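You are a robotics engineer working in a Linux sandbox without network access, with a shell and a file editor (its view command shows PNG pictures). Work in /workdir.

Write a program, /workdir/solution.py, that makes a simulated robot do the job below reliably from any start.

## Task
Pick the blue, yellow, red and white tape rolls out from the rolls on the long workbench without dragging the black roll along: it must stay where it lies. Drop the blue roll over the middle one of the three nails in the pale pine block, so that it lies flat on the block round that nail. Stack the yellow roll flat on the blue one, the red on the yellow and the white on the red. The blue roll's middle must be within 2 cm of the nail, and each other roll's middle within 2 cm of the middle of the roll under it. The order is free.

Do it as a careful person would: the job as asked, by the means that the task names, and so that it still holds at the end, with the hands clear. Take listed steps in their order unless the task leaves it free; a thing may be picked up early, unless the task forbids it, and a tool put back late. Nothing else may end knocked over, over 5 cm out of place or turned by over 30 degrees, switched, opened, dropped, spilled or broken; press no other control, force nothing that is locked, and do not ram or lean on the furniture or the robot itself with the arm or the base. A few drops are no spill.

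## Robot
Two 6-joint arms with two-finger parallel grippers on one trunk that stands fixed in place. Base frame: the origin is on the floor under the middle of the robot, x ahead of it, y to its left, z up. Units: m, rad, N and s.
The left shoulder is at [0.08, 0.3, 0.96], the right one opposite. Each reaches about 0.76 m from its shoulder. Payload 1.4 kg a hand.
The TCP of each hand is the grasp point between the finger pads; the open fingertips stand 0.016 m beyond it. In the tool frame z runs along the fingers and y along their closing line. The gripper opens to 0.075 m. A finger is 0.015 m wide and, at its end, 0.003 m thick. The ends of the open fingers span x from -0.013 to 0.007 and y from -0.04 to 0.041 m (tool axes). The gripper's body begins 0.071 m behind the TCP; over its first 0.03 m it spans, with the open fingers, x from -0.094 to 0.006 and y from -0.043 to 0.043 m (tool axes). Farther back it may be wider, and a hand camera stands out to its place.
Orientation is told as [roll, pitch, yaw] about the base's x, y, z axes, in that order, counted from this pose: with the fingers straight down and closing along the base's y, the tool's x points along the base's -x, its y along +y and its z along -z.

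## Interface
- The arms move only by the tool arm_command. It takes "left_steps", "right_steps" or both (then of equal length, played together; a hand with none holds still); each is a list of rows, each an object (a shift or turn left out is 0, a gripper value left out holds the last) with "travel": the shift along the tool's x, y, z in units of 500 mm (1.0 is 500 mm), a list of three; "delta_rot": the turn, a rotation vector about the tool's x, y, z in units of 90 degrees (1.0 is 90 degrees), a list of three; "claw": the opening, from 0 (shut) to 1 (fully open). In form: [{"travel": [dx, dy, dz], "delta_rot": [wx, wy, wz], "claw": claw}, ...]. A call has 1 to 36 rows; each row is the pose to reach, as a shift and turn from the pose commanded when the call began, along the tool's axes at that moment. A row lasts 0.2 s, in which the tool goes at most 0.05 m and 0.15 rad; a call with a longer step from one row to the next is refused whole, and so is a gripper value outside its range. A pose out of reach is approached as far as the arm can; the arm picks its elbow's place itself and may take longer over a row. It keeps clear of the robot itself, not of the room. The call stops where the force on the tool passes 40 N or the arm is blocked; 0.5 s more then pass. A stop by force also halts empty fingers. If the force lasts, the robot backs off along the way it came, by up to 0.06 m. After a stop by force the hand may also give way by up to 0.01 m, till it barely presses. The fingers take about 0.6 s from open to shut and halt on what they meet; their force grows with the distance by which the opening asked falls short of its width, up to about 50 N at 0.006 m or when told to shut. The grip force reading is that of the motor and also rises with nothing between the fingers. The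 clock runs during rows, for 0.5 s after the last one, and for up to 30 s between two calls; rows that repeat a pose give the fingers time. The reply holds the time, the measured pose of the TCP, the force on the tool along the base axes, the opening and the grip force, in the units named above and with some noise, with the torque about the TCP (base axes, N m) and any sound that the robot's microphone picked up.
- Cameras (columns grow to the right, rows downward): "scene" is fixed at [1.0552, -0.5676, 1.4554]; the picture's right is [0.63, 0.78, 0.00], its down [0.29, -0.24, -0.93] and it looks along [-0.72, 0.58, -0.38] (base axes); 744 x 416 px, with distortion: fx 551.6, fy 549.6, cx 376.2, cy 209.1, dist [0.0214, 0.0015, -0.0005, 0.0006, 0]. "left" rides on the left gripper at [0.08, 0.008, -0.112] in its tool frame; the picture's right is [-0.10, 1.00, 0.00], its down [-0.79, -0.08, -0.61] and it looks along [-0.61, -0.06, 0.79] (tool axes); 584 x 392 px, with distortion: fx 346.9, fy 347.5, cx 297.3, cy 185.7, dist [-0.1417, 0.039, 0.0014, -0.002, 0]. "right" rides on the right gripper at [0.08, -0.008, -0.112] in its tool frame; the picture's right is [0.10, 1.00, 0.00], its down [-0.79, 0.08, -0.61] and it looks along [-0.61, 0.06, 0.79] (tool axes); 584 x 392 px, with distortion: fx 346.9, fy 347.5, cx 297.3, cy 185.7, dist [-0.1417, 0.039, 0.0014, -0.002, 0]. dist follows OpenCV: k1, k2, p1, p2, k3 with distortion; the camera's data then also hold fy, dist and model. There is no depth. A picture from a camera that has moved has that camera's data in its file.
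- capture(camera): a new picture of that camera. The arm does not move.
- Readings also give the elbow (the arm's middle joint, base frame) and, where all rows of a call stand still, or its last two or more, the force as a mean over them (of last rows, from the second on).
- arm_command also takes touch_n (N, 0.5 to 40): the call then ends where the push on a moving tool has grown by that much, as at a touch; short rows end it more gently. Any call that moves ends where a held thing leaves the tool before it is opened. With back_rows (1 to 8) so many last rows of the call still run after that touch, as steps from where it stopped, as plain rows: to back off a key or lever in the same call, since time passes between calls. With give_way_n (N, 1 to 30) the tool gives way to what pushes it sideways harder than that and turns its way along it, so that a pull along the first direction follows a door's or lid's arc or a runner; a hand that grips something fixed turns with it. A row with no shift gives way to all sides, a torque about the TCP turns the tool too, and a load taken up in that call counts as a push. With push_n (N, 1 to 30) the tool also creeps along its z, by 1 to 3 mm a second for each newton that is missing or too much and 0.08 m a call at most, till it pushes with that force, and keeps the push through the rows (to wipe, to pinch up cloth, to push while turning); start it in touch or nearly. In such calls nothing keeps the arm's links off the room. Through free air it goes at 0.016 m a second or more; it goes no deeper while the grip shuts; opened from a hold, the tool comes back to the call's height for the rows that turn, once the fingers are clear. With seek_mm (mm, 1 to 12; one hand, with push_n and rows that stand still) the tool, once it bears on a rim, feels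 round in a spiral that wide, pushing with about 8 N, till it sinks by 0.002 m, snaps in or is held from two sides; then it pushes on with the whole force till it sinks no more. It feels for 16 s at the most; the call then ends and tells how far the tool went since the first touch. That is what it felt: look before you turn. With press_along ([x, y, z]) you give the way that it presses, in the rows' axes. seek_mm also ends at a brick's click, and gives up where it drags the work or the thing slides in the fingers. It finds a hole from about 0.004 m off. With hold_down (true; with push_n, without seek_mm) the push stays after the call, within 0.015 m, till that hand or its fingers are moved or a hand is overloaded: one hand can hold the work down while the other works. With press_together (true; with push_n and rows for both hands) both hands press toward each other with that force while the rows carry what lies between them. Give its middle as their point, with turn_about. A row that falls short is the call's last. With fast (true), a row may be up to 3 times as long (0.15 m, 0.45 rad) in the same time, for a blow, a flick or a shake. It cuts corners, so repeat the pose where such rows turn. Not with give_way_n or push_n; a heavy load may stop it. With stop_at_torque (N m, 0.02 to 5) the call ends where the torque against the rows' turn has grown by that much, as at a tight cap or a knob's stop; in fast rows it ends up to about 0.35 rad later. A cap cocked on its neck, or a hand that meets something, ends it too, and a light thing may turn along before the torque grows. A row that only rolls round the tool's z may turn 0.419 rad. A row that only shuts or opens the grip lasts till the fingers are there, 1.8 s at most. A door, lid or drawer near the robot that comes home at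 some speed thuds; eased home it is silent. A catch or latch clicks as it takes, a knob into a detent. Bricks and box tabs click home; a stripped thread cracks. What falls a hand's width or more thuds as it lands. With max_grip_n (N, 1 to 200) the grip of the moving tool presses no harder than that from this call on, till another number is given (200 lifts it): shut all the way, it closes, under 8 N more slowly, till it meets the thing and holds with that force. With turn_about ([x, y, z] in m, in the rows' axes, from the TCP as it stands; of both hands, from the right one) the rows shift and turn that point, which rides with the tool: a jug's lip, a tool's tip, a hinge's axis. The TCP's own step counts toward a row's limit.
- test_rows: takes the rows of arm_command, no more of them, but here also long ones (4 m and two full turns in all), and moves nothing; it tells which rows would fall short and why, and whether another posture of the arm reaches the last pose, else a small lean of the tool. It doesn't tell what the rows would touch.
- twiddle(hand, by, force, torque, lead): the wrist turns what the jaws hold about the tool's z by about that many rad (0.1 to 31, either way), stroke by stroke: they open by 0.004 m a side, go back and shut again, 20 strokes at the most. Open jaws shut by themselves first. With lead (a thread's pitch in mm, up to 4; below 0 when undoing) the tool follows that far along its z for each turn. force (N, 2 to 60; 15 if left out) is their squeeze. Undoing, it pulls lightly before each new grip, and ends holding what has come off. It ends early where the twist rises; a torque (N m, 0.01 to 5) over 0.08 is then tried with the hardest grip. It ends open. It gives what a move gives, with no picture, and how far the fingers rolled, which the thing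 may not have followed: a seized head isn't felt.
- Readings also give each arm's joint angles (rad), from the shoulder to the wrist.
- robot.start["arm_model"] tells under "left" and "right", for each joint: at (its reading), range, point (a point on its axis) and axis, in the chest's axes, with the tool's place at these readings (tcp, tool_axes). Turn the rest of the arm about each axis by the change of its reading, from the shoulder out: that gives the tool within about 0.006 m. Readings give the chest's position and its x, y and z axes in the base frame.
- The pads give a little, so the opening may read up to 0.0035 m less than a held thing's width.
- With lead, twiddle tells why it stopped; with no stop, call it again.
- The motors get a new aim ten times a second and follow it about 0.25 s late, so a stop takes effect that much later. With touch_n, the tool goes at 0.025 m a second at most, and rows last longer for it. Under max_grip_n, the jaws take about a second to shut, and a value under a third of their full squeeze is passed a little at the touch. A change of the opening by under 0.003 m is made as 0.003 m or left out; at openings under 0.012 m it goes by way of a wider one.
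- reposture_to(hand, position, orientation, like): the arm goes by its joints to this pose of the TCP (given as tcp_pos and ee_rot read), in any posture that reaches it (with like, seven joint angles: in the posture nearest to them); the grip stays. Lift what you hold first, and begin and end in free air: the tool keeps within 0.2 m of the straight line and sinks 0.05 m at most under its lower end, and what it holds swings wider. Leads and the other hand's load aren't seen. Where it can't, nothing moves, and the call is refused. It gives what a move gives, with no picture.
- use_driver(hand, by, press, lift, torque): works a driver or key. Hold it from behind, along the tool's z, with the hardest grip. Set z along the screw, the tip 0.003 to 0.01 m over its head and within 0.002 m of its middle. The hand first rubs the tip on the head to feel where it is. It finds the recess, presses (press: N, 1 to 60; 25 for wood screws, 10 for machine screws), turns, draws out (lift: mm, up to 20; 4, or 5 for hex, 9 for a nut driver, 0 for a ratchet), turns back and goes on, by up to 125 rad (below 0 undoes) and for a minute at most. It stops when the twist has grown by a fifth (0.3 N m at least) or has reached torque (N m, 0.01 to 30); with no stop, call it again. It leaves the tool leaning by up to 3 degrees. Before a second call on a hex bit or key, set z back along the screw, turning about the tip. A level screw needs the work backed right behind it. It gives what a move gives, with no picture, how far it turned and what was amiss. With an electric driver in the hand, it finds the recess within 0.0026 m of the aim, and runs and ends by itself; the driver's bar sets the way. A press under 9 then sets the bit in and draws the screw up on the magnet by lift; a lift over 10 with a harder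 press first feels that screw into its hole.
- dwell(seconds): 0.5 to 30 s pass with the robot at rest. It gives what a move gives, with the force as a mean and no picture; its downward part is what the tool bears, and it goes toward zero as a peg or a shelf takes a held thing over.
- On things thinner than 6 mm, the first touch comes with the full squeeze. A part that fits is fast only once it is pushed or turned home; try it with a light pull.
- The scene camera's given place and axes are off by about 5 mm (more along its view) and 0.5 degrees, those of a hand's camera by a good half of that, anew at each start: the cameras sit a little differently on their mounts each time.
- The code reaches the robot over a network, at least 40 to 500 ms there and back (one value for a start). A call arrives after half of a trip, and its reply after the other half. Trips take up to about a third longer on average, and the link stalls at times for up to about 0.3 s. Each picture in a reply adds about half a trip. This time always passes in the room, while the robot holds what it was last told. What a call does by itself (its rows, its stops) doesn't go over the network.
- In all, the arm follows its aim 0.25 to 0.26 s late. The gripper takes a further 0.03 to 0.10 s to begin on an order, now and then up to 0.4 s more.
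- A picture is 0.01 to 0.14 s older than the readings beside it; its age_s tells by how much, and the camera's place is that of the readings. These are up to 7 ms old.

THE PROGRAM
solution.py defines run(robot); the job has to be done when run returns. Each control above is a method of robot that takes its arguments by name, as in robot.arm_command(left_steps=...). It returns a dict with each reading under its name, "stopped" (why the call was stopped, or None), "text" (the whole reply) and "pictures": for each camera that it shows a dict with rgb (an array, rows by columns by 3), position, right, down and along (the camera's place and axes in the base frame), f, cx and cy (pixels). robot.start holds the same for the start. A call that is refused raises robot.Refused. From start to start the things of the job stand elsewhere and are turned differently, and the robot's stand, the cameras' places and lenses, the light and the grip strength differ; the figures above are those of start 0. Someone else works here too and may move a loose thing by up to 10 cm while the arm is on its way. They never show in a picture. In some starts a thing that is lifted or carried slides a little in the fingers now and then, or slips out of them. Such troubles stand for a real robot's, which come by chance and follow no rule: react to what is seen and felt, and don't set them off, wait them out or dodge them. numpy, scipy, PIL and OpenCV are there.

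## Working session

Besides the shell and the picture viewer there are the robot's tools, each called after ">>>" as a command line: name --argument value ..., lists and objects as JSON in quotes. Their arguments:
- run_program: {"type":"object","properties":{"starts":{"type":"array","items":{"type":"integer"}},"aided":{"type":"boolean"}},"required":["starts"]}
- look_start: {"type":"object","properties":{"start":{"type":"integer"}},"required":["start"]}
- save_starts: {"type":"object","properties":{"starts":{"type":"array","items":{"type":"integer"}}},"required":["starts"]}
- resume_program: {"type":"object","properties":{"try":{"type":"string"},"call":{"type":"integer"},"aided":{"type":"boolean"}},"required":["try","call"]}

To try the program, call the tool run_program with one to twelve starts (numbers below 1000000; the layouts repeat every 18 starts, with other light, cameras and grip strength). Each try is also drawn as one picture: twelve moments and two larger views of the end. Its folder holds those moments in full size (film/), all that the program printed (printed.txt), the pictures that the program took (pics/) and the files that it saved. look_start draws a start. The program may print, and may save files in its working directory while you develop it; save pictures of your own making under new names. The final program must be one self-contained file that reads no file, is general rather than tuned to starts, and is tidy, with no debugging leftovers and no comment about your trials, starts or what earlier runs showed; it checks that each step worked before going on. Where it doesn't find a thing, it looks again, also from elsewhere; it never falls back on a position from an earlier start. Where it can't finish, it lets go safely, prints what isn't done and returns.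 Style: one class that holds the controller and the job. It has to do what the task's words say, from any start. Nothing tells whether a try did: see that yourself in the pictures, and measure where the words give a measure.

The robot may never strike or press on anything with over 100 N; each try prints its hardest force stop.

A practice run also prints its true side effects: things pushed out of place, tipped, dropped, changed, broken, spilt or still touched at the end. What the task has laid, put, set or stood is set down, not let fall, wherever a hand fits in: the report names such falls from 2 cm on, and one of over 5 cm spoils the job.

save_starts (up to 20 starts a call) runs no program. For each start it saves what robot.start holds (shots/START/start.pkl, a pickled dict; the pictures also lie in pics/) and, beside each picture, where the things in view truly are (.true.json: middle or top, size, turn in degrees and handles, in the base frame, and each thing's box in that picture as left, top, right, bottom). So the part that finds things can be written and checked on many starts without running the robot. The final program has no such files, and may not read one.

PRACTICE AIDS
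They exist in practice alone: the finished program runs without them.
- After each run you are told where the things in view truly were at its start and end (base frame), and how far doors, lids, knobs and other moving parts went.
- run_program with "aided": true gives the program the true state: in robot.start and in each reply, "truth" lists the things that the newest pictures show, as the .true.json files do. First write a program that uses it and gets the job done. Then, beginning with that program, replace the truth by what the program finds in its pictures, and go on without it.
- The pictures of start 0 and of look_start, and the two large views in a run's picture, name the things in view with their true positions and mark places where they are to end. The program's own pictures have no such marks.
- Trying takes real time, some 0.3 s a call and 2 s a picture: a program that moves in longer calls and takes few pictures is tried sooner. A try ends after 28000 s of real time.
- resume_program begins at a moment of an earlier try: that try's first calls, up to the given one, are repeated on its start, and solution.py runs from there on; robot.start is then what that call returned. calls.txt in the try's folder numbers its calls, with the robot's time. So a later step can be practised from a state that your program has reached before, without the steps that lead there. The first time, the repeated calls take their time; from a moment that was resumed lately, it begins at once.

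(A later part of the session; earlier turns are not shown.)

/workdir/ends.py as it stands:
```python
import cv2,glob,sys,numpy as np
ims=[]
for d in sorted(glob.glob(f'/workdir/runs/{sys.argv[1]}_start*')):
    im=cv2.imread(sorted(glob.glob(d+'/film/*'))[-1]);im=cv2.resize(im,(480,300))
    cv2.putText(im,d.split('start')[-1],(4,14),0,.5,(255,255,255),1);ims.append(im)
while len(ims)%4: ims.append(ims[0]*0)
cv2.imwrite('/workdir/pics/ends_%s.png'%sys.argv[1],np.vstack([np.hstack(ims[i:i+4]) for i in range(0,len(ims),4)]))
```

>>> run_program --starts '[193374,274727,755834,238901,424290,302115,608791,702988,70197,158482,977417,619692]'

```text
start 193374: the program ran to its end; ended at 249 s after 186 calls; force stops 0; side effects: none; picture: runs/046_start193374/film.png
truly, at the start (base frame, m): tape roll middle [0.56, 0.088, 0.977], turned -180.0 degrees; pine block middle [0.565, -0.11, 0.96], turned -45.0 degrees; tape roll middle [0.555, 0.08, 0.958], turned 180.0 degrees; tape roll middle [0.604, 0.065, 0.939], turned -180.0 degrees; tape roll middle [0.549, 0.055, 0.939], turned -180.0 degrees; tape roll middle [0.57, 0.13, 0.939], turned -180.0 degrees; first started nail middle [0.516, -0.06, 0.995], slid to 0.0 (shut 0.0, open 0.023); second started nail middle [0.565, -0.11, 0.995], slid to 0.0 (shut 0.0, open 0.023); third started nail middle [0.614, -0.16, 0.995], slid to 0.0 (shut 0.0, open 0.023); bench vice spindle handle middle [0.332, 0.695, 0.966], turned to -0.0 degrees (shut 0.0, open 4320.0); hex key middle [0.683, -0.315, 0.706], turned -89.0 degrees; hex key middle [0.683, -0.436, 0.706], turned -92.0 degrees; hex key drawer middle [0.699, -0.41, 0.72], slid to 0.0 (shut 0.0, open 0.296); bench vice moving jaw middle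 [0.47, 0.695, 1.025], slid to -0.0 (shut 0.0, open 0.072)
truly, at the end (base frame, m): tape roll middle [0.565, -0.109, 0.999], turned 168.0 degrees; pine block middle [0.565, -0.11, 0.96], turned -46.0 degrees; tape roll middle [0.566, -0.109, 1.018], turned 169.0 degrees; tape roll middle [0.568, -0.108, 1.037], turned 173.0 degrees; tape roll middle [0.57, -0.108, 1.056], turned -132.0 degrees; first started nail middle [0.516, -0.06, 0.995], slid to 0.0 (shut 0.0, open 0.023); third started nail middle [0.614, -0.16, 0.995], slid to 0.0 (shut 0.0, open 0.023); tape roll middle [0.57, 0.13, 0.939], turned 180.0 degrees; flat file middle [0.737, 0.25, 0.943], turned -89.0 degrees; bench vice moving jaw middle [0.47, 0.695, 1.025], slid to -0.0 (shut 0.0, open 0.072); bench vice spindle handle middle [0.332, 0.695, 0.966], turned to -0.0 degrees (shut 0.0, open 4320.0)
truly, parts that move: first started nail slides from 0 (shut) to 23 (open) mm: 0 at the start, 0 to 0 on the way, 0 at the end; second started nail slides from 0 (shut) to 23 (open) mm: 0 at the start, 0 to 0 on the way, 0 at the end; third started nail slides from 0 (shut) to 23 (open) mm: 0 at the start, 0 to 0 on the way, 0 at the end; bench vice spindle handle turns from 0 (shut) to 4320 (open) degrees: -0 at the start, -0 to -0 on the way, -0 at the end; hex key drawer slides from 0 (shut) to 296 (open) mm: 0 at the start, 0 to 0 on the way, 0 at the end; bench vice moving jaw slides from 0 (shut) to 72 (open) mm: -0 at the start, -0 to -0 on the way, -0 at the end; bench vice swivel body turns from -45 (shut) to 45 (open) degrees: 0 at the start, 0 to 0 on the way, 0 at the end; second slotted screw turns from 0 (shut) to 720 (open) degrees: 0 at the start, 0 to 0 on the way, 0 at the end
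Done: the four rolls are stacked round the middle nail.

start 274727: the program ran to its end; ended at 419 s after 243 calls; force stops 0; side effects: none; picture: runs/046_start274727/film.png
truly, at the start (base frame, m): tape roll middle [0.56, 0.188, 0.977], turned -180.0 degrees; pine block middle [0.559, -0.011, 0.96], turned -75.0 degrees; tape roll middle [0.555, 0.18, 0.958], turned 180.0 degrees; tape roll middle [0.604, 0.165, 0.939], turned -180.0 degrees; tape roll middle [0.549, 0.155, 0.939], turned -180.0 degrees; tape roll middle [0.57, 0.23, 0.939], turned -180.0 degrees; first started nail middle [0.541, 0.057, 0.995], slid to 0.0 (shut 0.0, open 0.023); third started nail middle [0.577, -0.079, 0.995], slid to 0.0 (shut 0.0, open 0.023); second started nail middle [0.559, -0.011, 0.995], slid to 0.0 (shut 0.0, open 0.023); hex key middle [0.683, -0.336, 0.706], turned -92.0 degrees; hex key middle [0.683, -0.215, 0.706], turned -89.0 degrees; hex key drawer middle [0.699, -0.31, 0.72], slid to 0.0 (shut 0.0, open 0.296); flat file middle [0.737, 0.35, 0.943], turned -89.0 degrees
truly, at the end (base frame, m): tape roll middle [0.561, -0.013, 0.999], turned 161.0 degrees; pine block middle [0.559, -0.011, 0.96], turned -75.0 degrees; tape roll middle [0.561, -0.015, 1.018], turned -154.0 degrees; tape roll middle [0.565, -0.02, 1.037], turned 179.0 degrees; tape roll middle [0.567, -0.023, 1.056], turned -152.0 degrees; tape roll middle [0.57, 0.23, 0.939], turned -180.0 degrees; first started nail middle [0.541, 0.057, 0.995], slid to 0.0 (shut 0.0, open 0.023); third started nail middle [0.577, -0.079, 0.995], slid to 0.0 (shut 0.0, open 0.023); flat file middle [0.737, 0.35, 0.943], turned -89.0 degrees; flat screwdriver middle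 [0.792, 0.355, 0.943], turned -91.0 degrees
truly, parts that move: first started nail slides from 0 (shut) to 23 (open) mm: 0 at the start, 0 to 0 on the way, 0 at the end; third started nail slides from 0 (shut) to 23 (open) mm: 0 at the start, 0 to 0 on the way, 0 at the end; second started nail slides from 0 (shut) to 23 (open) mm: 0 at the start, 0 to 0 on the way, 0 at the end; hex key drawer slides from 0 (shut) to 296 (open) mm: 0 at the start, 0 to 0 on the way, 0 at the end; second slotted screw turns from 0 (shut) to 720 (open) degrees: 0 at the start, 0 to 0 on the way, 0 at the end; first slotted screw turns from 0 (shut) to 720 (open) degrees: 0 at the start, 0 to 0 on the way, 0 at the end
Done: the four rolls are stacked round the middle nail.

start 755834: the program ran to its end; ended at 193 s after 136 calls; force stops 0; side effects: none; picture: runs/046_start755834/film.png
truly, at the start (base frame, m): tape roll middle [0.56, 0.238, 0.977], turned -180.0 degrees; pine block middle [0.554, 0.028, 0.96], turned -33.0 degrees; tape roll middle [0.555, 0.23, 0.958], turned 180.0 degrees; tape roll middle [0.604, 0.215, 0.939], turned -180.0 degrees; tape roll middle [0.549, 0.205, 0.939], turned -180.0 degrees; tape roll middle [0.57, 0.28, 0.939], turned -180.0 degrees; first started nail middle [0.495, 0.066, 0.995], slid to 0.0 (shut 0.0, open 0.023); second started nail middle [0.554, 0.028, 0.995], slid to 0.0 (shut 0.0, open 0.023); hex key middle [0.683, -0.286, 0.706], turned -92.0 degrees; hex key middle [0.683, -0.165, 0.706], turned -89.0 degrees; hex key drawer middle [0.699, -0.26, 0.72], slid to 0.0 (shut 0.0, open 0.296); flat file middle [0.737, 0.4, 0.943], turned -89.0 degrees; third started nail middle [0.613, -0.01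, 0.995], slid to 0.0 (shut 0.0, open 0.023); wrench socket middle [0.626, -0.573, 0.721], turned -91.0 degrees
truly, at the end (base frame, m): tape roll middle [0.556, 0.027, 0.999], turned 158.0 degrees; pine block middle [0.554, 0.028, 0.96], turned -33.0 degrees; tape roll middle [0.554, 0.025, 1.018], turned 117.0 degrees; tape roll middle [0.555, 0.021, 1.037], turned -179.0 degrees; tape roll middle [0.556, 0.02, 1.056], turned 119.0 degrees; tape roll middle [0.57, 0.28, 0.939], turned -180.0 degrees; first started nail middle [0.495, 0.066, 0.995], slid to 0.0 (shut 0.0, open 0.023); third started nail middle [0.613, -0.01, 0.995], slid to 0.0 (shut 0.0, open 0.023); flat file middle [0.737, 0.4, 0.943], turned -89.0 degrees; flat screwdriver middle [0.792, 0.405, 0.943], turned -91.0 degrees
truly, parts that move: first started nail slides from 0 (shut) to 23 (open) mm: 0 at the start, 0 to 0 on the way, 0 at the end; second started nail slides from 0 (shut) to 23 (open) mm: 0 at the start, 0 to 0 on the way, 0 at the end; hex key drawer slides from 0 (shut) to 296 (open) mm: 0 at the start, 0 to 0 on the way, 0 at the end; third started nail slides from 0 (shut) to 23 (open) mm: 0 at the start, 0 to 0 on the way, 0 at the end; first slotted screw turns from 0 (shut) to 720 (open) degrees: 0 at the start, 0 to 0 on the way, 0 at the end; second slotted screw turns from 0 (shut) to 720 (open) degrees: 0 at the start, 0 to 0 on the way, 0 at the end
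Done: the four rolls are stacked round the middle nail.

start 238901: the program ran to its end; ended at 275 s after 157 calls; force stops 0; side effects: none; picture: runs/046_start238901/film.png
truly, at the start (base frame, m): tape roll middle [0.61, 0.088, 0.977], turned -180.0 degrees; pine block middle [0.617, -0.111, 0.96], turned -83.0 degrees; tape roll middle [0.605, 0.08, 0.958], turned 180.0 degrees; tape roll middle [0.654, 0.065, 0.939], turned -180.0 degrees; tape roll middle [0.599, 0.055, 0.939], turned -180.0 degrees; third started nail middle [0.625, -0.18, 0.995], slid to 0.0 (shut 0.0, open 0.023); tape roll middle [0.62, 0.13, 0.939], turned -180.0 degrees; second started nail middle [0.617, -0.111, 0.995], slid to 0.0 (shut 0.0, open 0.023); first started nail middle [0.609, -0.042, 0.995], slid to 0.0 (shut 0.0, open 0.023); bench vice spindle handle middle [0.382, 0.695, 0.966], turned to -0.0 degrees (shut 0.0, open 4320.0); hex key drawer middle [0.749, -0.41, 0.72], slid to 0.0 (shut 0.0, open 0.296); flat file middle [0.787, 0.25, 0.943], turned -89.0 degrees; bench vice moving jaw middle [0.52, 0.695, 1.025], slid to -0.0 (shut 0.0, open 0.072)
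truly, at the end (base frame, m): tape roll middle [0.617, -0.114, 0.999], turned 168.0 degrees; pine block middle [0.617, -0.111, 0.96], turned -83.0 degrees; tape roll middle [0.618, -0.115, 1.018], turned 171.0 degrees; tape roll middle [0.62, -0.116, 1.037], turned 172.0 degrees; tape roll middle [0.62, -0.115, 1.056], turned -129.0 degrees; third started nail middle [0.625, -0.18, 0.995], slid to 0.0 (shut 0.0, open 0.023); tape roll middle [0.62, 0.13, 0.939], turned -180.0 degrees; first started nail middle [0.609, -0.042, 0.995], slid to 0.0 (shut 0.0, open 0.023); bench vice spindle handle middle [0.382, 0.695, 0.966], turned to -0.0 degrees (shut 0.0, open 4320.0); bench vice moving jaw middle [0.52, 0.695, 1.025], slid to -0.0 (shut 0.0, open 0.072)
truly, parts that move: third started nail slides from 0 (shut) to 23 (open) mm: 0 at the start, 0 to 0 on the way, 0 at the end; second started nail slides from 0 (shut) to 23 (open) mm: 0 at the start, 0 to 0 on the way, 0 at the end; first started nail slides from 0 (shut) to 23 (open) mm: 0 at the start, 0 to 0 on the way, 0 at the end; bench vice spindle handle turns from 0 (shut) to 4320 (open) degrees: -0 at the start, -0 to -0 on the way, -0 at the end; hex key drawer slides from 0 (shut) to 296 (open) mm: 0 at the start, 0 to 0 on the way, 0 at the end; bench vice moving jaw slides from 0 (shut) to 72 (open) mm: -0 at the start, -0 to -0 on the way, -0 at the end; second slotted screw turns from 0 (shut) to 720 (open) degrees: 0 at the start, 0 to 0 on the way, 0 at the end; first slotted screw turns from 0 (shut) to 720 (open) degrees: 0 at the start, 0 to 0 on the way, 0 at the end
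Done: the four rolls are stacked round the middle nail.

start 424290: the program ran to its end; ended at 232 s after 165 calls; force stops 0; side effects: none; picture: runs/046_start424290/film.png
truly, at the start (base frame, m): tape roll middle [0.56, 0.088, 0.977], turned -180.0 degrees; pine block middle [0.562, -0.111, 0.96], turned 119.0 degrees; tape roll middle [0.555, 0.08, 0.958], turned 180.0 degrees; tape roll middle [0.604, 0.065, 0.939], turned -180.0 degrees; tape roll middle [0.549, 0.055, 0.939], turned -180.0 degrees; tape roll middle [0.57, 0.13, 0.939], turned -180.0 degrees; first started nail middle [0.596, -0.172, 0.995], slid to 0.0 (shut 0.0, open 0.023); second started nail middle [0.562, -0.111, 0.995], slid to 0.0 (shut 0.0, open 0.023); third started nail middle [0.528, -0.05, 0.995], slid to 0.0 (shut 0.0, open 0.023); hex key middle [0.683, -0.315, 0.706], turned -89.0 degrees; hex key middle [0.683, -0.436, 0.706], turned -92.0 degrees; hex key drawer middle [0.699, -0.41, 0.72], slid to 0.0 (shut 0.0, open 0.296)
truly, at the end (base frame, m): tape roll middle [0.56, -0.114, 0.999], turned 167.0 degrees; pine block middle [0.562, -0.111, 0.96], turned 119.0 degrees; tape roll middle [0.56, -0.115, 1.018], turned 167.0 degrees; tape roll middle [0.563, -0.122, 1.037], turned 169.0 degrees; tape roll middle [0.564, -0.119, 1.056], turned -130.0 degrees; first started nail middle [0.596, -0.172, 0.995], slid to 0.0 (shut 0.0, open 0.023); third started nail middle [0.528, -0.05, 0.995], slid to 0.0 (shut 0.0, open 0.023); tape roll middle [0.57, 0.13, 0.939], turned 180.0 degrees; flat file middle [0.737, 0.25, 0.943], turned -89.0 degrees
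truly, parts that move: first started nail slides from 0 (shut) to 23 (open) mm: 0 at the start, 0 to 0 on the way, 0 at the end; second started nail slides from 0 (shut) to 23 (open) mm: 0 at the start, 0 to 0 on the way, 0 at the end; third started nail slides from 0 (shut) to 23 (open) mm: 0 at the start, 0 to 0 on the way, 0 at the end; hex key drawer slides from 0 (shut) to 296 (open) mm: 0 at the start, 0 to 0 on the way, 0 at the end; bench vice moving jaw slides from 0 (shut) to 72 (open) mm: -0 at the start, -0 to -0 on the way, -0 at the end; bench vice swivel body turns from -45 (shut) to 45 (open) degrees: 0 at the start, 0 to 0 on the way, 0 at the end; second slotted screw turns from 0 (shut) to 720 (open) degrees: 0 at the start, 0 to 0 on the way, 0 at the end
Done: the four rolls are stacked round the middle nail.

start 302115: the program ran to its end; ended at 198 s after 130 calls; force stops 0; side effects: none; picture: runs/046_start302115/film.png
truly, at the start (base frame, m): tape roll middle [0.56, 0.238, 0.977], turned -180.0 degrees; pine block middle [0.552, 0.032, 0.96], turned 9.0 degrees; tape roll middle [0.555, 0.23, 0.958], turned 180.0 degrees; tape roll middle [0.604, 0.215, 0.939], turned -180.0 degrees; tape roll middle [0.549, 0.205, 0.939], turned -180.0 degrees; tape roll middle [0.57, 0.28, 0.939], turned -180.0 degrees; first started nail middle [0.483, 0.022, 0.995], slid to 0.0 (shut 0.0, open 0.023); second started nail middle [0.552, 0.032, 0.995], slid to 0.0 (shut 0.0, open 0.023); hex key middle [0.683, -0.286, 0.706], turned -92.0 degrees; third started nail middle [0.621, 0.042, 0.995], slid to 0.0 (shut 0.0, open 0.023); hex key middle [0.683, -0.165, 0.706], turned -89.0 degrees; hex key drawer middle [0.699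, -0.26, 0.72], slid to 0.0 (shut 0.0, open 0.296); flat file middle [0.737, 0.4, 0.943], turned -89.0 degrees
truly, at the end (base frame, m): tape roll middle [0.554, 0.03, 0.999], turned 159.0 degrees; pine block middle [0.552, 0.032, 0.96], turned 8.0 degrees; tape roll middle [0.555, 0.029, 1.018], turned 118.0 degrees; tape roll middle [0.558, 0.026, 1.037], turned 180.0 degrees; tape roll middle [0.563, 0.025, 1.056], turned 137.0 degrees; tape roll middle [0.57, 0.28, 0.939], turned 180.0 degrees; first started nail middle [0.483, 0.022, 0.995], slid to 0.0 (shut 0.0, open 0.023); third started nail middle [0.621, 0.042, 0.995], slid to 0.0 (shut 0.0, open 0.023); flat file middle [0.737, 0.4, 0.943], turned -89.0 degrees; flat screwdriver middle [0.792, 0.405, 0.943], turned -91.0 degrees
truly, parts that move: first started nail slides from 0 (shut) to 23 (open) mm: 0 at the start, 0 to 0 on the way, 0 at the end; second started nail slides from 0 (shut) to 23 (open) mm: 0 at the start, 0 to 0 on the way, 0 at the end; third started nail slides from 0 (shut) to 23 (open) mm: 0 at the start, 0 to 0 on the way, 0 at the end; hex key drawer slides from 0 (shut) to 296 (open) mm: 0 at the start, 0 to 0 on the way, 0 at the end; second slotted screw turns from 0 (shut) to 720 (open) degrees: 0 at the start, 0 to 0 on the way, 0 at the end
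Done: the four rolls are stacked round the middle nail.

start 608791: the program ran to its end; ended at 179 s after 126 calls; force stops 0; side effects: none; picture: runs/046_start608791/film.png
truly, at the start (base frame, m): tape roll middle [0.56, 0.088, 0.977], turned -180.0 degrees; pine block middle [0.566, -0.114, 0.96], turned -126.0 degrees; tape roll middle [0.555, 0.08, 0.958], turned 180.0 degrees; tape roll middle [0.604, 0.065, 0.939], turned -180.0 degrees; tape roll middle [0.549, 0.055, 0.939], turned -180.0 degrees; third started nail middle [0.525, -0.171, 0.995], slid to 0.0 (shut 0.0, open 0.023); tape roll middle [0.57, 0.13, 0.939], turned -180.0 degrees; second started nail middle [0.566, -0.114, 0.995], slid to 0.0 (shut 0.0, open 0.023); first started nail middle [0.607, -0.057, 0.995], slid to 0.0 (shut 0.0, open 0.023); hex key middle [0.683, -0.315, 0.706], turned -89.0 degrees; hex key middle [0.683, -0.436, 0.706], turned -92.0 degrees; hex key drawer middle [0.699, -0.41, 0.72], slid to 0.0 (shut 0.0, open 0.296)
truly, at the end (base frame, m): tape roll middle [0.566, -0.117, 0.999], turned 170.0 degrees; pine block middle [0.566, -0.114, 0.96], turned -126.0 degrees; tape roll middle [0.564, -0.116, 1.018], turned 165.0 degrees; tape roll middle [0.566, -0.116, 1.037], turned 169.0 degrees; tape roll middle [0.566, -0.115, 1.056], turned 166.0 degrees; third started nail middle [0.525, -0.171, 0.995], slid to 0.0 (shut 0.0, open 0.023); tape roll middle [0.57, 0.13, 0.939], turned 180.0 degrees; first started nail middle [0.607, -0.057, 0.995], slid to 0.0 (shut 0.0, open 0.023); flat file middle [0.737, 0.25, 0.943], turned -89.0 degrees
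truly, parts that move: third started nail slides from 0 (shut) to 23 (open) mm: 0 at the start, 0 to 0 on the way, 0 at the end; second started nail slides from 0 (shut) to 23 (open) mm: 0 at the start, 0 to 0 on the way, 0 at the end; first started nail slides from 0 (shut) to 23 (open) mm: 0 at the start, 0 to 0 on the way, 0 at the end; hex key drawer slides from 0 (shut) to 296 (open) mm: 0 at the start, 0 to 0 on the way, 0 at the end; bench vice moving jaw slides from 0 (shut) to 72 (open) mm: -0 at the start, -0 to -0 on the way, -0 at the end; bench vice swivel body turns from -45 (shut) to 45 (open) degrees: 0 at the start, 0 to 0 on the way, 0 at the end; second slotted screw turns from 0 (shut) to 720 (open) degrees: 0 at the start, 0 to 0 on the way, 0 at the end
Done: the four rolls are stacked round the middle nail.

start 702988: the program ran to its end; ended at 167 s after 134 calls; force stops 0; side effects: none; picture: runs/046_start702988/film.png
truly, at the start (base frame, m): tape roll middle [0.61, 0.038, 0.977], turned -180.0 degrees; pine block middle [0.612, -0.161, 0.96], turned -123.0 degrees; tape roll middle [0.605, 0.03, 0.958], turned 180.0 degrees; tape roll middle [0.654, 0.015, 0.939], turned -180.0 degrees; tape roll middle [0.599, 0.005, 0.939], turned -180.0 degrees; second started nail middle [0.612, -0.161, 0.995], slid to 0.0 (shut 0.0, open 0.023); first started nail middle [0.651, -0.103, 0.995], slid to 0.0 (shut 0.0, open 0.023); bench vice spindle handle middle [0.382, 0.645, 0.966], turned to -0.0 degrees (shut 0.0, open 4320.0); bench vice moving jaw middle [0.52, 0.645, 1.025], slid to -0.0 (shut 0.0, open 0.072); hex key drawer middle [0.749, -0.46, 0.72], slid to 0.0 (shut 0.0, open 0.296); flat file middle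 [0.787, 0.2, 0.943], turned -89.0 degrees; bench vice swivel body middle [0.616, 0.645, 1.017], turned to 0.0 degrees (shut -45.0, open 45.0)
truly, at the end (base frame, m): tape roll middle [0.608, -0.164, 0.999], turned 163.0 degrees; pine block middle [0.612, -0.161, 0.96], turned -123.0 degrees; tape roll middle [0.608, -0.165, 1.018], turned 163.0 degrees; tape roll middle [0.609, -0.166, 1.037], turned 164.0 degrees; tape roll middle [0.608, -0.166, 1.056], turned 163.0 degrees; third started nail middle [0.573, -0.219, 0.995], slid to 0.0 (shut 0.0, open 0.023); first started nail middle [0.651, -0.103, 0.995], slid to 0.0 (shut 0.0, open 0.023); tape roll middle [0.62, 0.08, 0.939], turned -180.0 degrees; bench vice moving jaw middle [0.52, 0.645, 1.025], slid to -0.0 (shut 0.0, open 0.072); bench vice swivel body middle [0.616, 0.645, 1.017], turned to 0.0 degrees (shut -45.0, open 45.0)
truly, parts that move: second started nail slides from 0 (shut) to 23 (open) mm: 0 at the start, 0 to 0 on the way, 0 at the end; first started nail slides from 0 (shut) to 23 (open) mm: 0 at the start, 0 to 0 on the way, 0 at the end; bench vice spindle handle turns from 0 (shut) to 4320 (open) degrees: -0 at the start, -0 to -0 on the way, -0 at the end; bench vice moving jaw slides from 0 (shut) to 72 (open) mm: -0 at the start, -0 to -0 on the way, -0 at the end; hex key drawer slides from 0 (shut) to 296 (open) mm: 0 at the start, 0 to 0 on the way, 0 at the end; bench vice swivel body turns from -45 (shut) to 45 (open) degrees: 0 at the start, 0 to 0 on the way, 0 at the end; third started nail slides from 0 (shut) to 23 (open) mm: 0 at the start, 0 to 0 on the way, 0 at the end; second slotted screw turns from 0 (shut) to 720 (open) degrees: 0 at the start, 0 to 0 on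 the way, 0 at the end
Done: the four rolls are stacked round the middle nail.

start 70197: the program ran to its end; ended at 206 s after 154 calls; force stops 0; side effects: none; picture: runs/046_start70197/film.png
truly, at the start (base frame, m): tape roll middle [0.56, 0.138, 0.977], turned -180.0 degrees; pine block middle [0.563, -0.063, 0.96], turned -51.0 degrees; tape roll middle [0.555, 0.13, 0.958], turned 180.0 degrees; tape roll middle [0.604, 0.115, 0.939], turned -180.0 degrees; tape roll middle [0.549, 0.105, 0.939], turned -180.0 degrees; tape roll middle [0.57, 0.18, 0.939], turned -180.0 degrees; second started nail middle [0.563, -0.063, 0.995], slid to 0.0 (shut 0.0, open 0.023); third started nail middle [0.607, -0.118, 0.995], slid to 0.0 (shut 0.0, open 0.023); first started nail middle [0.519, -0.008, 0.995], slid to 0.0 (shut 0.0, open 0.023); hex key middle [0.683, -0.265, 0.706], turned -89.0 degrees; hex key middle [0.683, -0.386, 0.706], turned -92.0 degrees; hex key drawer middle [0.699, -0.36, 0.72], slid to 0.0 (shut 0.0, open 0.296); flat file middle [0.737, 0.3, 0.943], turned -89.0 degrees
truly, at the end (base frame, m): tape roll middle [0.566, -0.068, 0.999], turned 156.0 degrees; pine block middle [0.563, -0.063, 0.96], turned -51.0 degrees; tape roll middle [0.563, -0.069, 1.018], turned 170.0 degrees; tape roll middle [0.562, -0.069, 1.037], turned 175.0 degrees; tape roll middle [0.562, -0.07, 1.056], turned -126.0 degrees; tape roll middle [0.57, 0.18, 0.939], turned 180.0 degrees; third started nail middle [0.607, -0.118, 0.995], slid to 0.0 (shut 0.0, open 0.023); first started nail middle [0.519, -0.008, 0.995], slid to 0.0 (shut 0.0, open 0.023); flat file middle [0.737, 0.3, 0.943], turned -89.0 degrees
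truly, parts that move: second started nail slides from 0 (shut) to 23 (open) mm: 0 at the start, 0 to 0 on the way, 0 at the end; third started nail slides from 0 (shut) to 23 (open) mm: 0 at the start, 0 to 0 on the way, 0 at the end; first started nail slides from 0 (shut) to 23 (open) mm: 0 at the start, 0 to 0 on the way, 0 at the end; hex key drawer slides from 0 (shut) to 296 (open) mm: 0 at the start, 0 to 0 on the way, 0 at the end; second slotted screw turns from 0 (shut) to 720 (open) degrees: 0 at the start, 0 to 0 on the way, 0 at the end; first slotted screw turns from 0 (shut) to 720 (open) degrees: 0 at the start, 0 to 0 on the way, 0 at the end
Done: the four rolls are stacked round the middle nail.

start 158482: the program ran to its end; ended at 165 s after 139 calls; force stops 0; side effects: none; picture: runs/046_start158482/film.png
truly, at the start (base frame, m): tape roll middle [0.56, 0.238, 0.977], turned -180.0 degrees; pine block middle [0.558, 0.033, 0.96], turned -117.0 degrees; tape roll middle [0.555, 0.23, 0.958], turned 180.0 degrees; tape roll middle [0.604, 0.215, 0.939], turned -180.0 degrees; tape roll middle [0.549, 0.205, 0.939], turned -180.0 degrees; tape roll middle [0.57, 0.28, 0.939], turned -180.0 degrees; first started nail middle [0.59, 0.095, 0.995], slid to 0.0 (shut 0.0, open 0.023); hex key middle [0.683, -0.286, 0.706], turned -92.0 degrees; hex key middle [0.683, -0.165, 0.706], turned -89.0 degrees; hex key drawer middle [0.699, -0.26, 0.72], slid to 0.0 (shut 0.0, open 0.296); flat file middle [0.737, 0.4, 0.943], turned -89.0 degrees
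truly, at the end (base frame, m): tape roll middle [0.56, 0.031, 0.999], turned 159.0 degrees; pine block middle [0.558, 0.033, 0.96], turned -117.0 degrees; tape roll middle [0.563, 0.029, 1.018], turned 124.0 degrees; tape roll middle [0.563, 0.03, 1.037], turned 176.0 degrees; tape roll middle [0.565, 0.027, 1.056], turned 132.0 degrees; tape roll middle [0.57, 0.28, 0.939], turned -180.0 degrees; first started nail middle [0.59, 0.095, 0.995], slid to 0.0 (shut 0.0, open 0.023); third started nail middle [0.526, -0.029, 0.995], slid to 0.0 (shut 0.0, open 0.023); flat file middle [0.737, 0.4, 0.943], turned -89.0 degrees; flat screwdriver middle [0.792, 0.405, 0.943], turned -91.0 degrees
truly, parts that move: first started nail slides from 0 (shut) to 23 (open) mm: 0 at the start, 0 to 0 on the way, 0 at the end; hex key drawer slides from 0 (shut) to 296 (open) mm: 0 at the start, 0 to 0 on the way, 0 at the end; third started nail slides from 0 (shut) to 23 (open) mm: 0 at the start, 0 to 0 on the way, 0 at the end; second started nail slides from 0 (shut) to 23 (open) mm: 0 at the start, 0 to 0 on the way, 0 at the end; second slotted screw turns from 0 (shut) to 720 (open) degrees: 0 at the start, 0 to 0 on the way, 0 at the end; first slotted screw turns from 0 (shut) to 720 (open) degrees: 0 at the start, 0 to 0 on the way, 0 at the end
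Done: the four rolls are stacked round the middle nail.

start 977417: the program ran to its end; ended at 166 s after 138 calls; force stops 0; side effects: none; picture: runs/046_start977417/film.png
truly, at the start (base frame, m): tape roll middle [0.56, 0.088, 0.977], turned -180.0 degrees; pine block middle [0.555, -0.111, 0.96], turned -15.0 degrees; tape roll middle [0.555, 0.08, 0.958], turned 180.0 degrees; tape roll middle [0.604, 0.065, 0.939], turned -180.0 degrees; tape roll middle [0.549, 0.055, 0.939], turned -180.0 degrees; first started nail middle [0.487, -0.093, 0.995], slid to 0.0 (shut 0.0, open 0.023); tape roll middle [0.57, 0.13, 0.939], turned -180.0 degrees; second started nail middle [0.555, -0.111, 0.995], slid to 0.0 (shut 0.0, open 0.023); third started nail middle [0.623, -0.129, 0.995], slid to 0.0 (shut 0.0, open 0.023); bench vice spindle handle middle [0.332, 0.695, 0.966], turned to -0.0 degrees (shut 0.0, open 4320.0); hex key middle [0.683, -0.315, 0.706], turned -89.0 degrees; hex key middle [0.683, -0.436, 0.706], turned -92.0 degrees; hex key drawer middle [0.699, -0.41, 0.72], slid to 0.0 (shut 0.0, open 0.296); bench vice moving jaw middle [0.47, 0.695, 1.025], slid to -0.0 (shut 0.0, open 0.072)
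truly, at the end (base frame, m): tape roll middle [0.556, -0.113, 0.999], turned 171.0 degrees; pine block middle [0.555, -0.111, 0.96], turned -15.0 degrees; tape roll middle [0.556, -0.114, 1.018], turned 168.0 degrees; tape roll middle [0.561, -0.118, 1.037], turned 172.0 degrees; tape roll middle [0.56, -0.118, 1.056], turned 167.0 degrees; first started nail middle [0.487, -0.093, 0.995], slid to 0.0 (shut 0.0, open 0.023); tape roll middle [0.57, 0.13, 0.939], turned 180.0 degrees; third started nail middle [0.623, -0.129, 0.995], slid to 0.0 (shut 0.0, open 0.023); bench vice moving jaw middle [0.47, 0.695, 1.025], slid to -0.0 (shut 0.0, open 0.072); bench vice spindle handle middle [0.332, 0.695, 0.966], turned to -0.0 degrees (shut 0.0, open 4320.0); flat file middle [0.737, 0.25, 0.943], turned -89.0 degrees; bench vice swivel body middle [0.566, 0.695, 1.017], turned to 0.0 degrees (shut -45.0, open 45.0)
truly, parts that move: first started nail slides from 0 (shut) to 23 (open) mm: 0 at the start, 0 to 0 on the way, 0 at the end; second started nail slides from 0 (shut) to 23 (open) mm: 0 at the start, 0 to 0 on the way, 0 at the end; third started nail slides from 0 (shut) to 23 (open) mm: 0 at the start, 0 to 0 on the way, 0 at the end; bench vice spindle handle turns from 0 (shut) to 4320 (open) degrees: -0 at the start, -0 to -0 on the way, -0 at the end; hex key drawer slides from 0 (shut) to 296 (open) mm: 0 at the start, 0 to 0 on the way, 0 at the end; bench vice moving jaw slides from 0 (shut) to 72 (open) mm: -0 at the start, -0 to -0 on the way, -0 at the end; bench vice swivel body turns from -45 (shut) to 45 (open) degrees: 0 at the start, 0 to 0 on the way, 0 at the end; second slotted screw turns from 0 (shut) to 720 (open) degrees: 0 at the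 start, 0 to 0 on the way, 0 at the end
Done: the four rolls are stacked round the middle nail.

start 619692: the program ran to its end; ended at 195 s after 136 calls; force stops 0; side effects: none; picture: runs/046_start619692/film.png
truly, at the start (base frame, m): tape roll middle [0.56, 0.138, 0.977], turned -180.0 degrees; pine block middle [0.561, -0.061, 0.96], turned -9.0 degrees; tape roll middle [0.555, 0.13, 0.958], turned 180.0 degrees; tape roll middle [0.604, 0.115, 0.939], turned -180.0 degrees; tape roll middle [0.549, 0.105, 0.939], turned -180.0 degrees; tape roll middle [0.57, 0.18, 0.939], turned -180.0 degrees; first started nail middle [0.492, -0.05, 0.995], slid to 0.0 (shut 0.0, open 0.023); second started nail middle [0.561, -0.061, 0.995], slid to 0.0 (shut 0.0, open 0.023); hex key middle [0.683, -0.265, 0.706], turned -89.0 degrees; third started nail middle [0.63, -0.072, 0.995], slid to 0.0 (shut 0.0, open 0.023); hex key drawer middle [0.699, -0.36, 0.72], slid to 0.0 (shut 0.0, open 0.296); flat file middle [0.737, 0.3, 0.943], turned -89.0 degrees
truly, at the end (base frame, m): tape roll middle [0.563, -0.064, 0.999], turned 175.0 degrees; pine block middle [0.561, -0.061, 0.96], turned -9.0 degrees; tape roll middle [0.563, -0.065, 1.018], turned 173.0 degrees; tape roll middle [0.567, -0.068, 1.037], turned 175.0 degrees; tape roll middle [0.567, -0.068, 1.056], turned 175.0 degrees; tape roll middle [0.57, 0.18, 0.939], turned 180.0 degrees; first started nail middle [0.492, -0.05, 0.995], slid to 0.0 (shut 0.0, open 0.023); third started nail middle [0.63, -0.072, 0.995], slid to 0.0 (shut 0.0, open 0.023); flat file middle [0.737, 0.3, 0.943], turned -89.0 degrees; flat screwdriver middle [0.792, 0.305, 0.943], turned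 -91.0 degrees
truly, parts that move: first started nail slides from 0 (shut) to 23 (open) mm: 0 at the start, 0 to 0 on the way, 0 at the end; second started nail slides from 0 (shut) to 23 (open) mm: 0 at the start, 0 to 0 on the way, 0 at the end; third started nail slides from 0 (shut) to 23 (open) mm: 0 at the start, 0 to 0 on the way, 0 at the end; hex key drawer slides from 0 (shut) to 296 (open) mm: 0 at the start, 0 to 0 on the way, 0 at the end; second slotted screw turns from 0 (shut) to 720 (open) degrees: 0 at the start, 0 to 0 on the way, 0 at the end; first slotted screw turns from 0 (shut) to 720 (open) degrees: 0 at the start, 0 to 0 on the way, 0 at the end
Done: the four rolls are stacked round the middle nail.
```

```bash
cd /workdir && md5sum solution.py old/solution_final_045.py && python3 ends.py 046 && ls runs | tail -30 && wc -l solution.py
```

```text
644a51dfd1d3325a1fd25baf62452a0c  solution.py
644a51dfd1d3325a1fd25baf62452a0c  old/solution_final_045.py
043_start872447
043_start898553
044_start284822
044_start486592
044_start545169
044_start807605
045_start253876
045_start279767
045_start313418
045_start342889
045_start348781
045_start424904
045_start516246
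045_start721794
045_start764792
045_start794997
045_start818875
045_start976826
046_start158482
046_start193374
046_start238901
046_start274727
046_start302115
046_start424290
046_start608791
046_start619692
046_start70197
046_start702988
046_start755834
046_start977417
1526 solution.py
```

View /workdir/pics/ends_046.png

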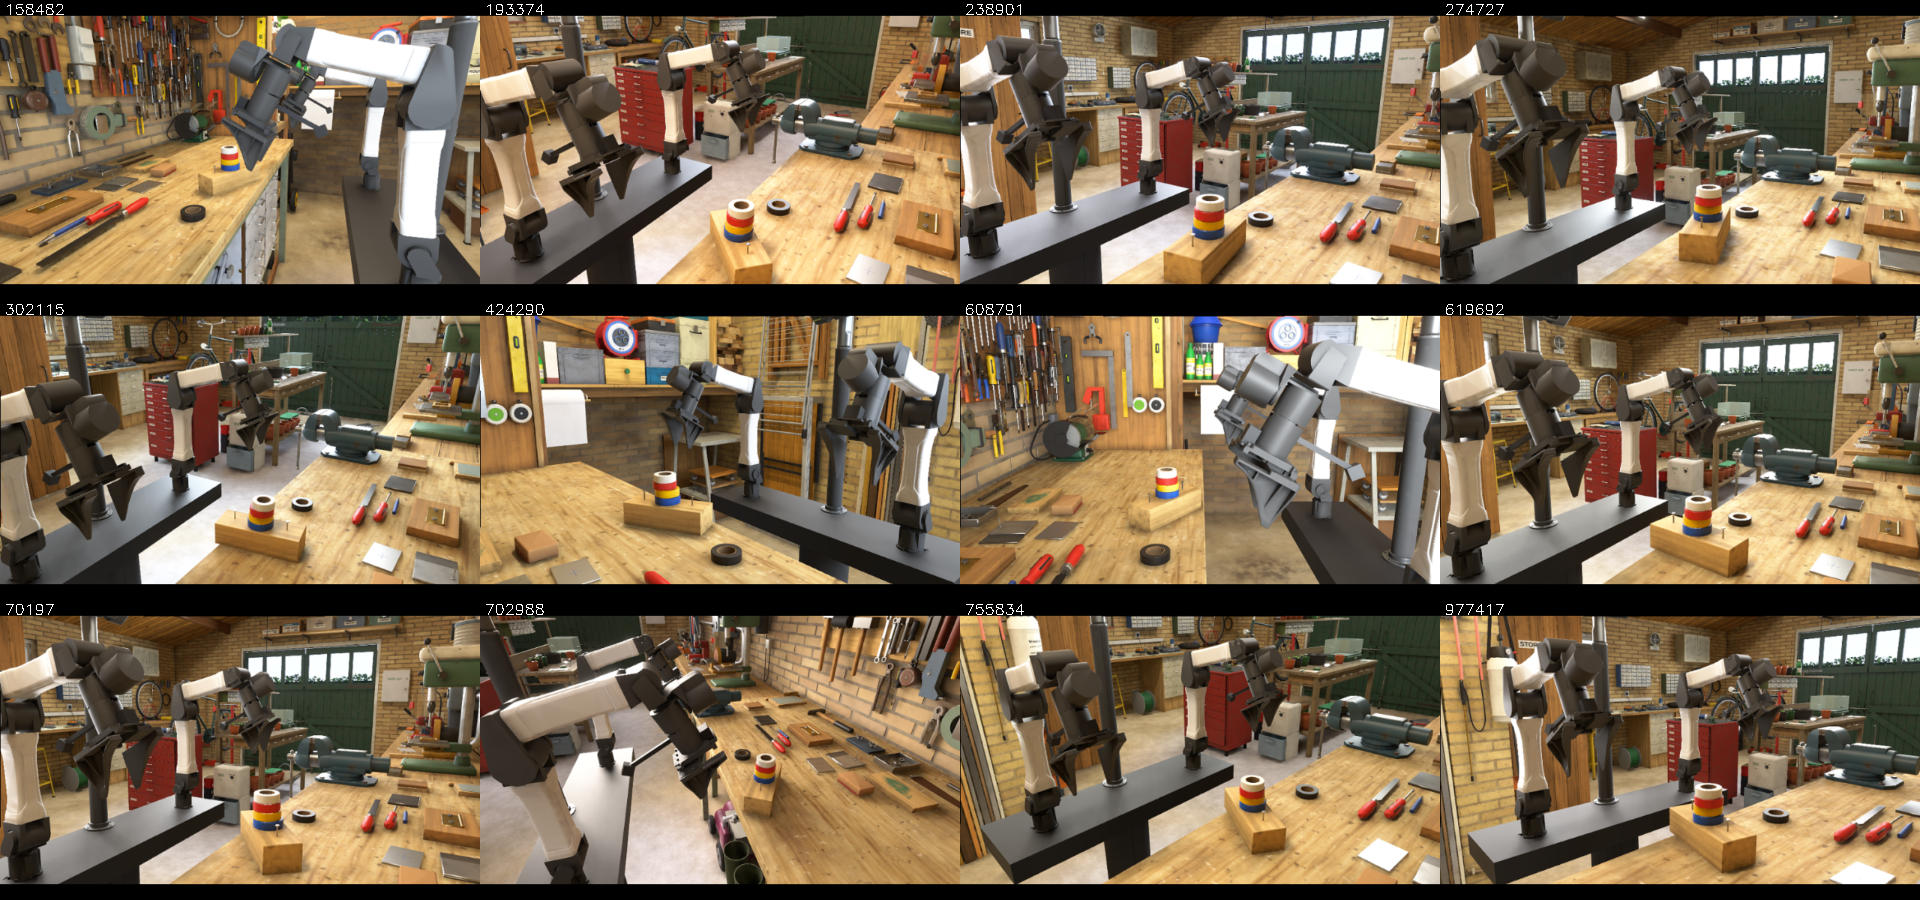

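```bash
cd /workdir && ls runs/046_start274727 && cat runs/046_start274727/printed.txt && for d in runs/045_* runs/046_*; do echo "$d calls=$(wc -l < $d/calls.txt) :: $(cat $d/printed.txt | tr '\n' '|' | cut -c1-300)"; done
```

```text
calls.txt
film
film.png
pics
printed.txt
solution.py
Done: the four rolls are stacked round the middle nail.
runs/045_start253876 calls=158 :: Done: the four rolls are stacked round the middle nail.|
runs/045_start279767 calls=164 :: Done: the four rolls are stacked round the middle nail.|
runs/045_start313418 calls=140 :: Done: the four rolls are stacked round the middle nail.|
runs/045_start342889 calls=194 :: Setback: the black one has moved|Done: the four rolls are stacked round the middle nail.|
runs/045_start348781 calls=136 :: Done: the four rolls are stacked round the middle nail.|
runs/045_start424904 calls=136 :: Done: the four rolls are stacked round the middle nail.|
runs/045_start516246 calls=137 :: Done: the four rolls are stacked round the middle nail.|
runs/045_start721794 calls=156 :: Done: the four rolls are stacked round the middle nail.|
runs/045_start764792 calls=134 :: Done: the four rolls are stacked round the middle nail.|
runs/045_start794997 calls=133 :: Done: the four rolls are stacked round the middle nail.|
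runs/045_start818875 calls=138 :: Setback: the blue roll, as it is held now, can't be laid down that way|Done: the four rolls are stacked round the middle nail.|
runs/045_start976826 calls=140 :: Done: the four rolls are stacked round the middle nail.|
runs/046_start158482 calls=139 :: Done: the four rolls are stacked round the middle nail.|
runs/046_start193374 calls=186 :: Done: the four rolls are stacked round the middle nail.|
runs/046_start238901 calls=157 :: Done: the four rolls are stacked round the middle nail.|
runs/046_start274727 calls=243 :: Done: the four rolls are stacked round the middle nail.|
runs/046_start302115 calls=130 :: Done: the four rolls are stacked round the middle nail.|
runs/046_start424290 calls=165 :: Done: the four rolls are stacked round the middle nail.|
runs/046_start608791 calls=126 :: Done: the four rolls are stacked round the middle nail.|
runs/046_start619692 calls=136 :: Done: the four rolls are stacked round the middle nail.|
runs/046_start70197 calls=154 :: Done: the four rolls are stacked round the middle nail.|
runs/046_start702988 calls=134 :: Done: the four rolls are stacked round the middle nail.|
runs/046_start755834 calls=136 :: Done: the four rolls are stacked round the middle nail.|
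runs/046_start977417 calls=138 :: Done: the four rolls are stacked round the middle nail.|
```

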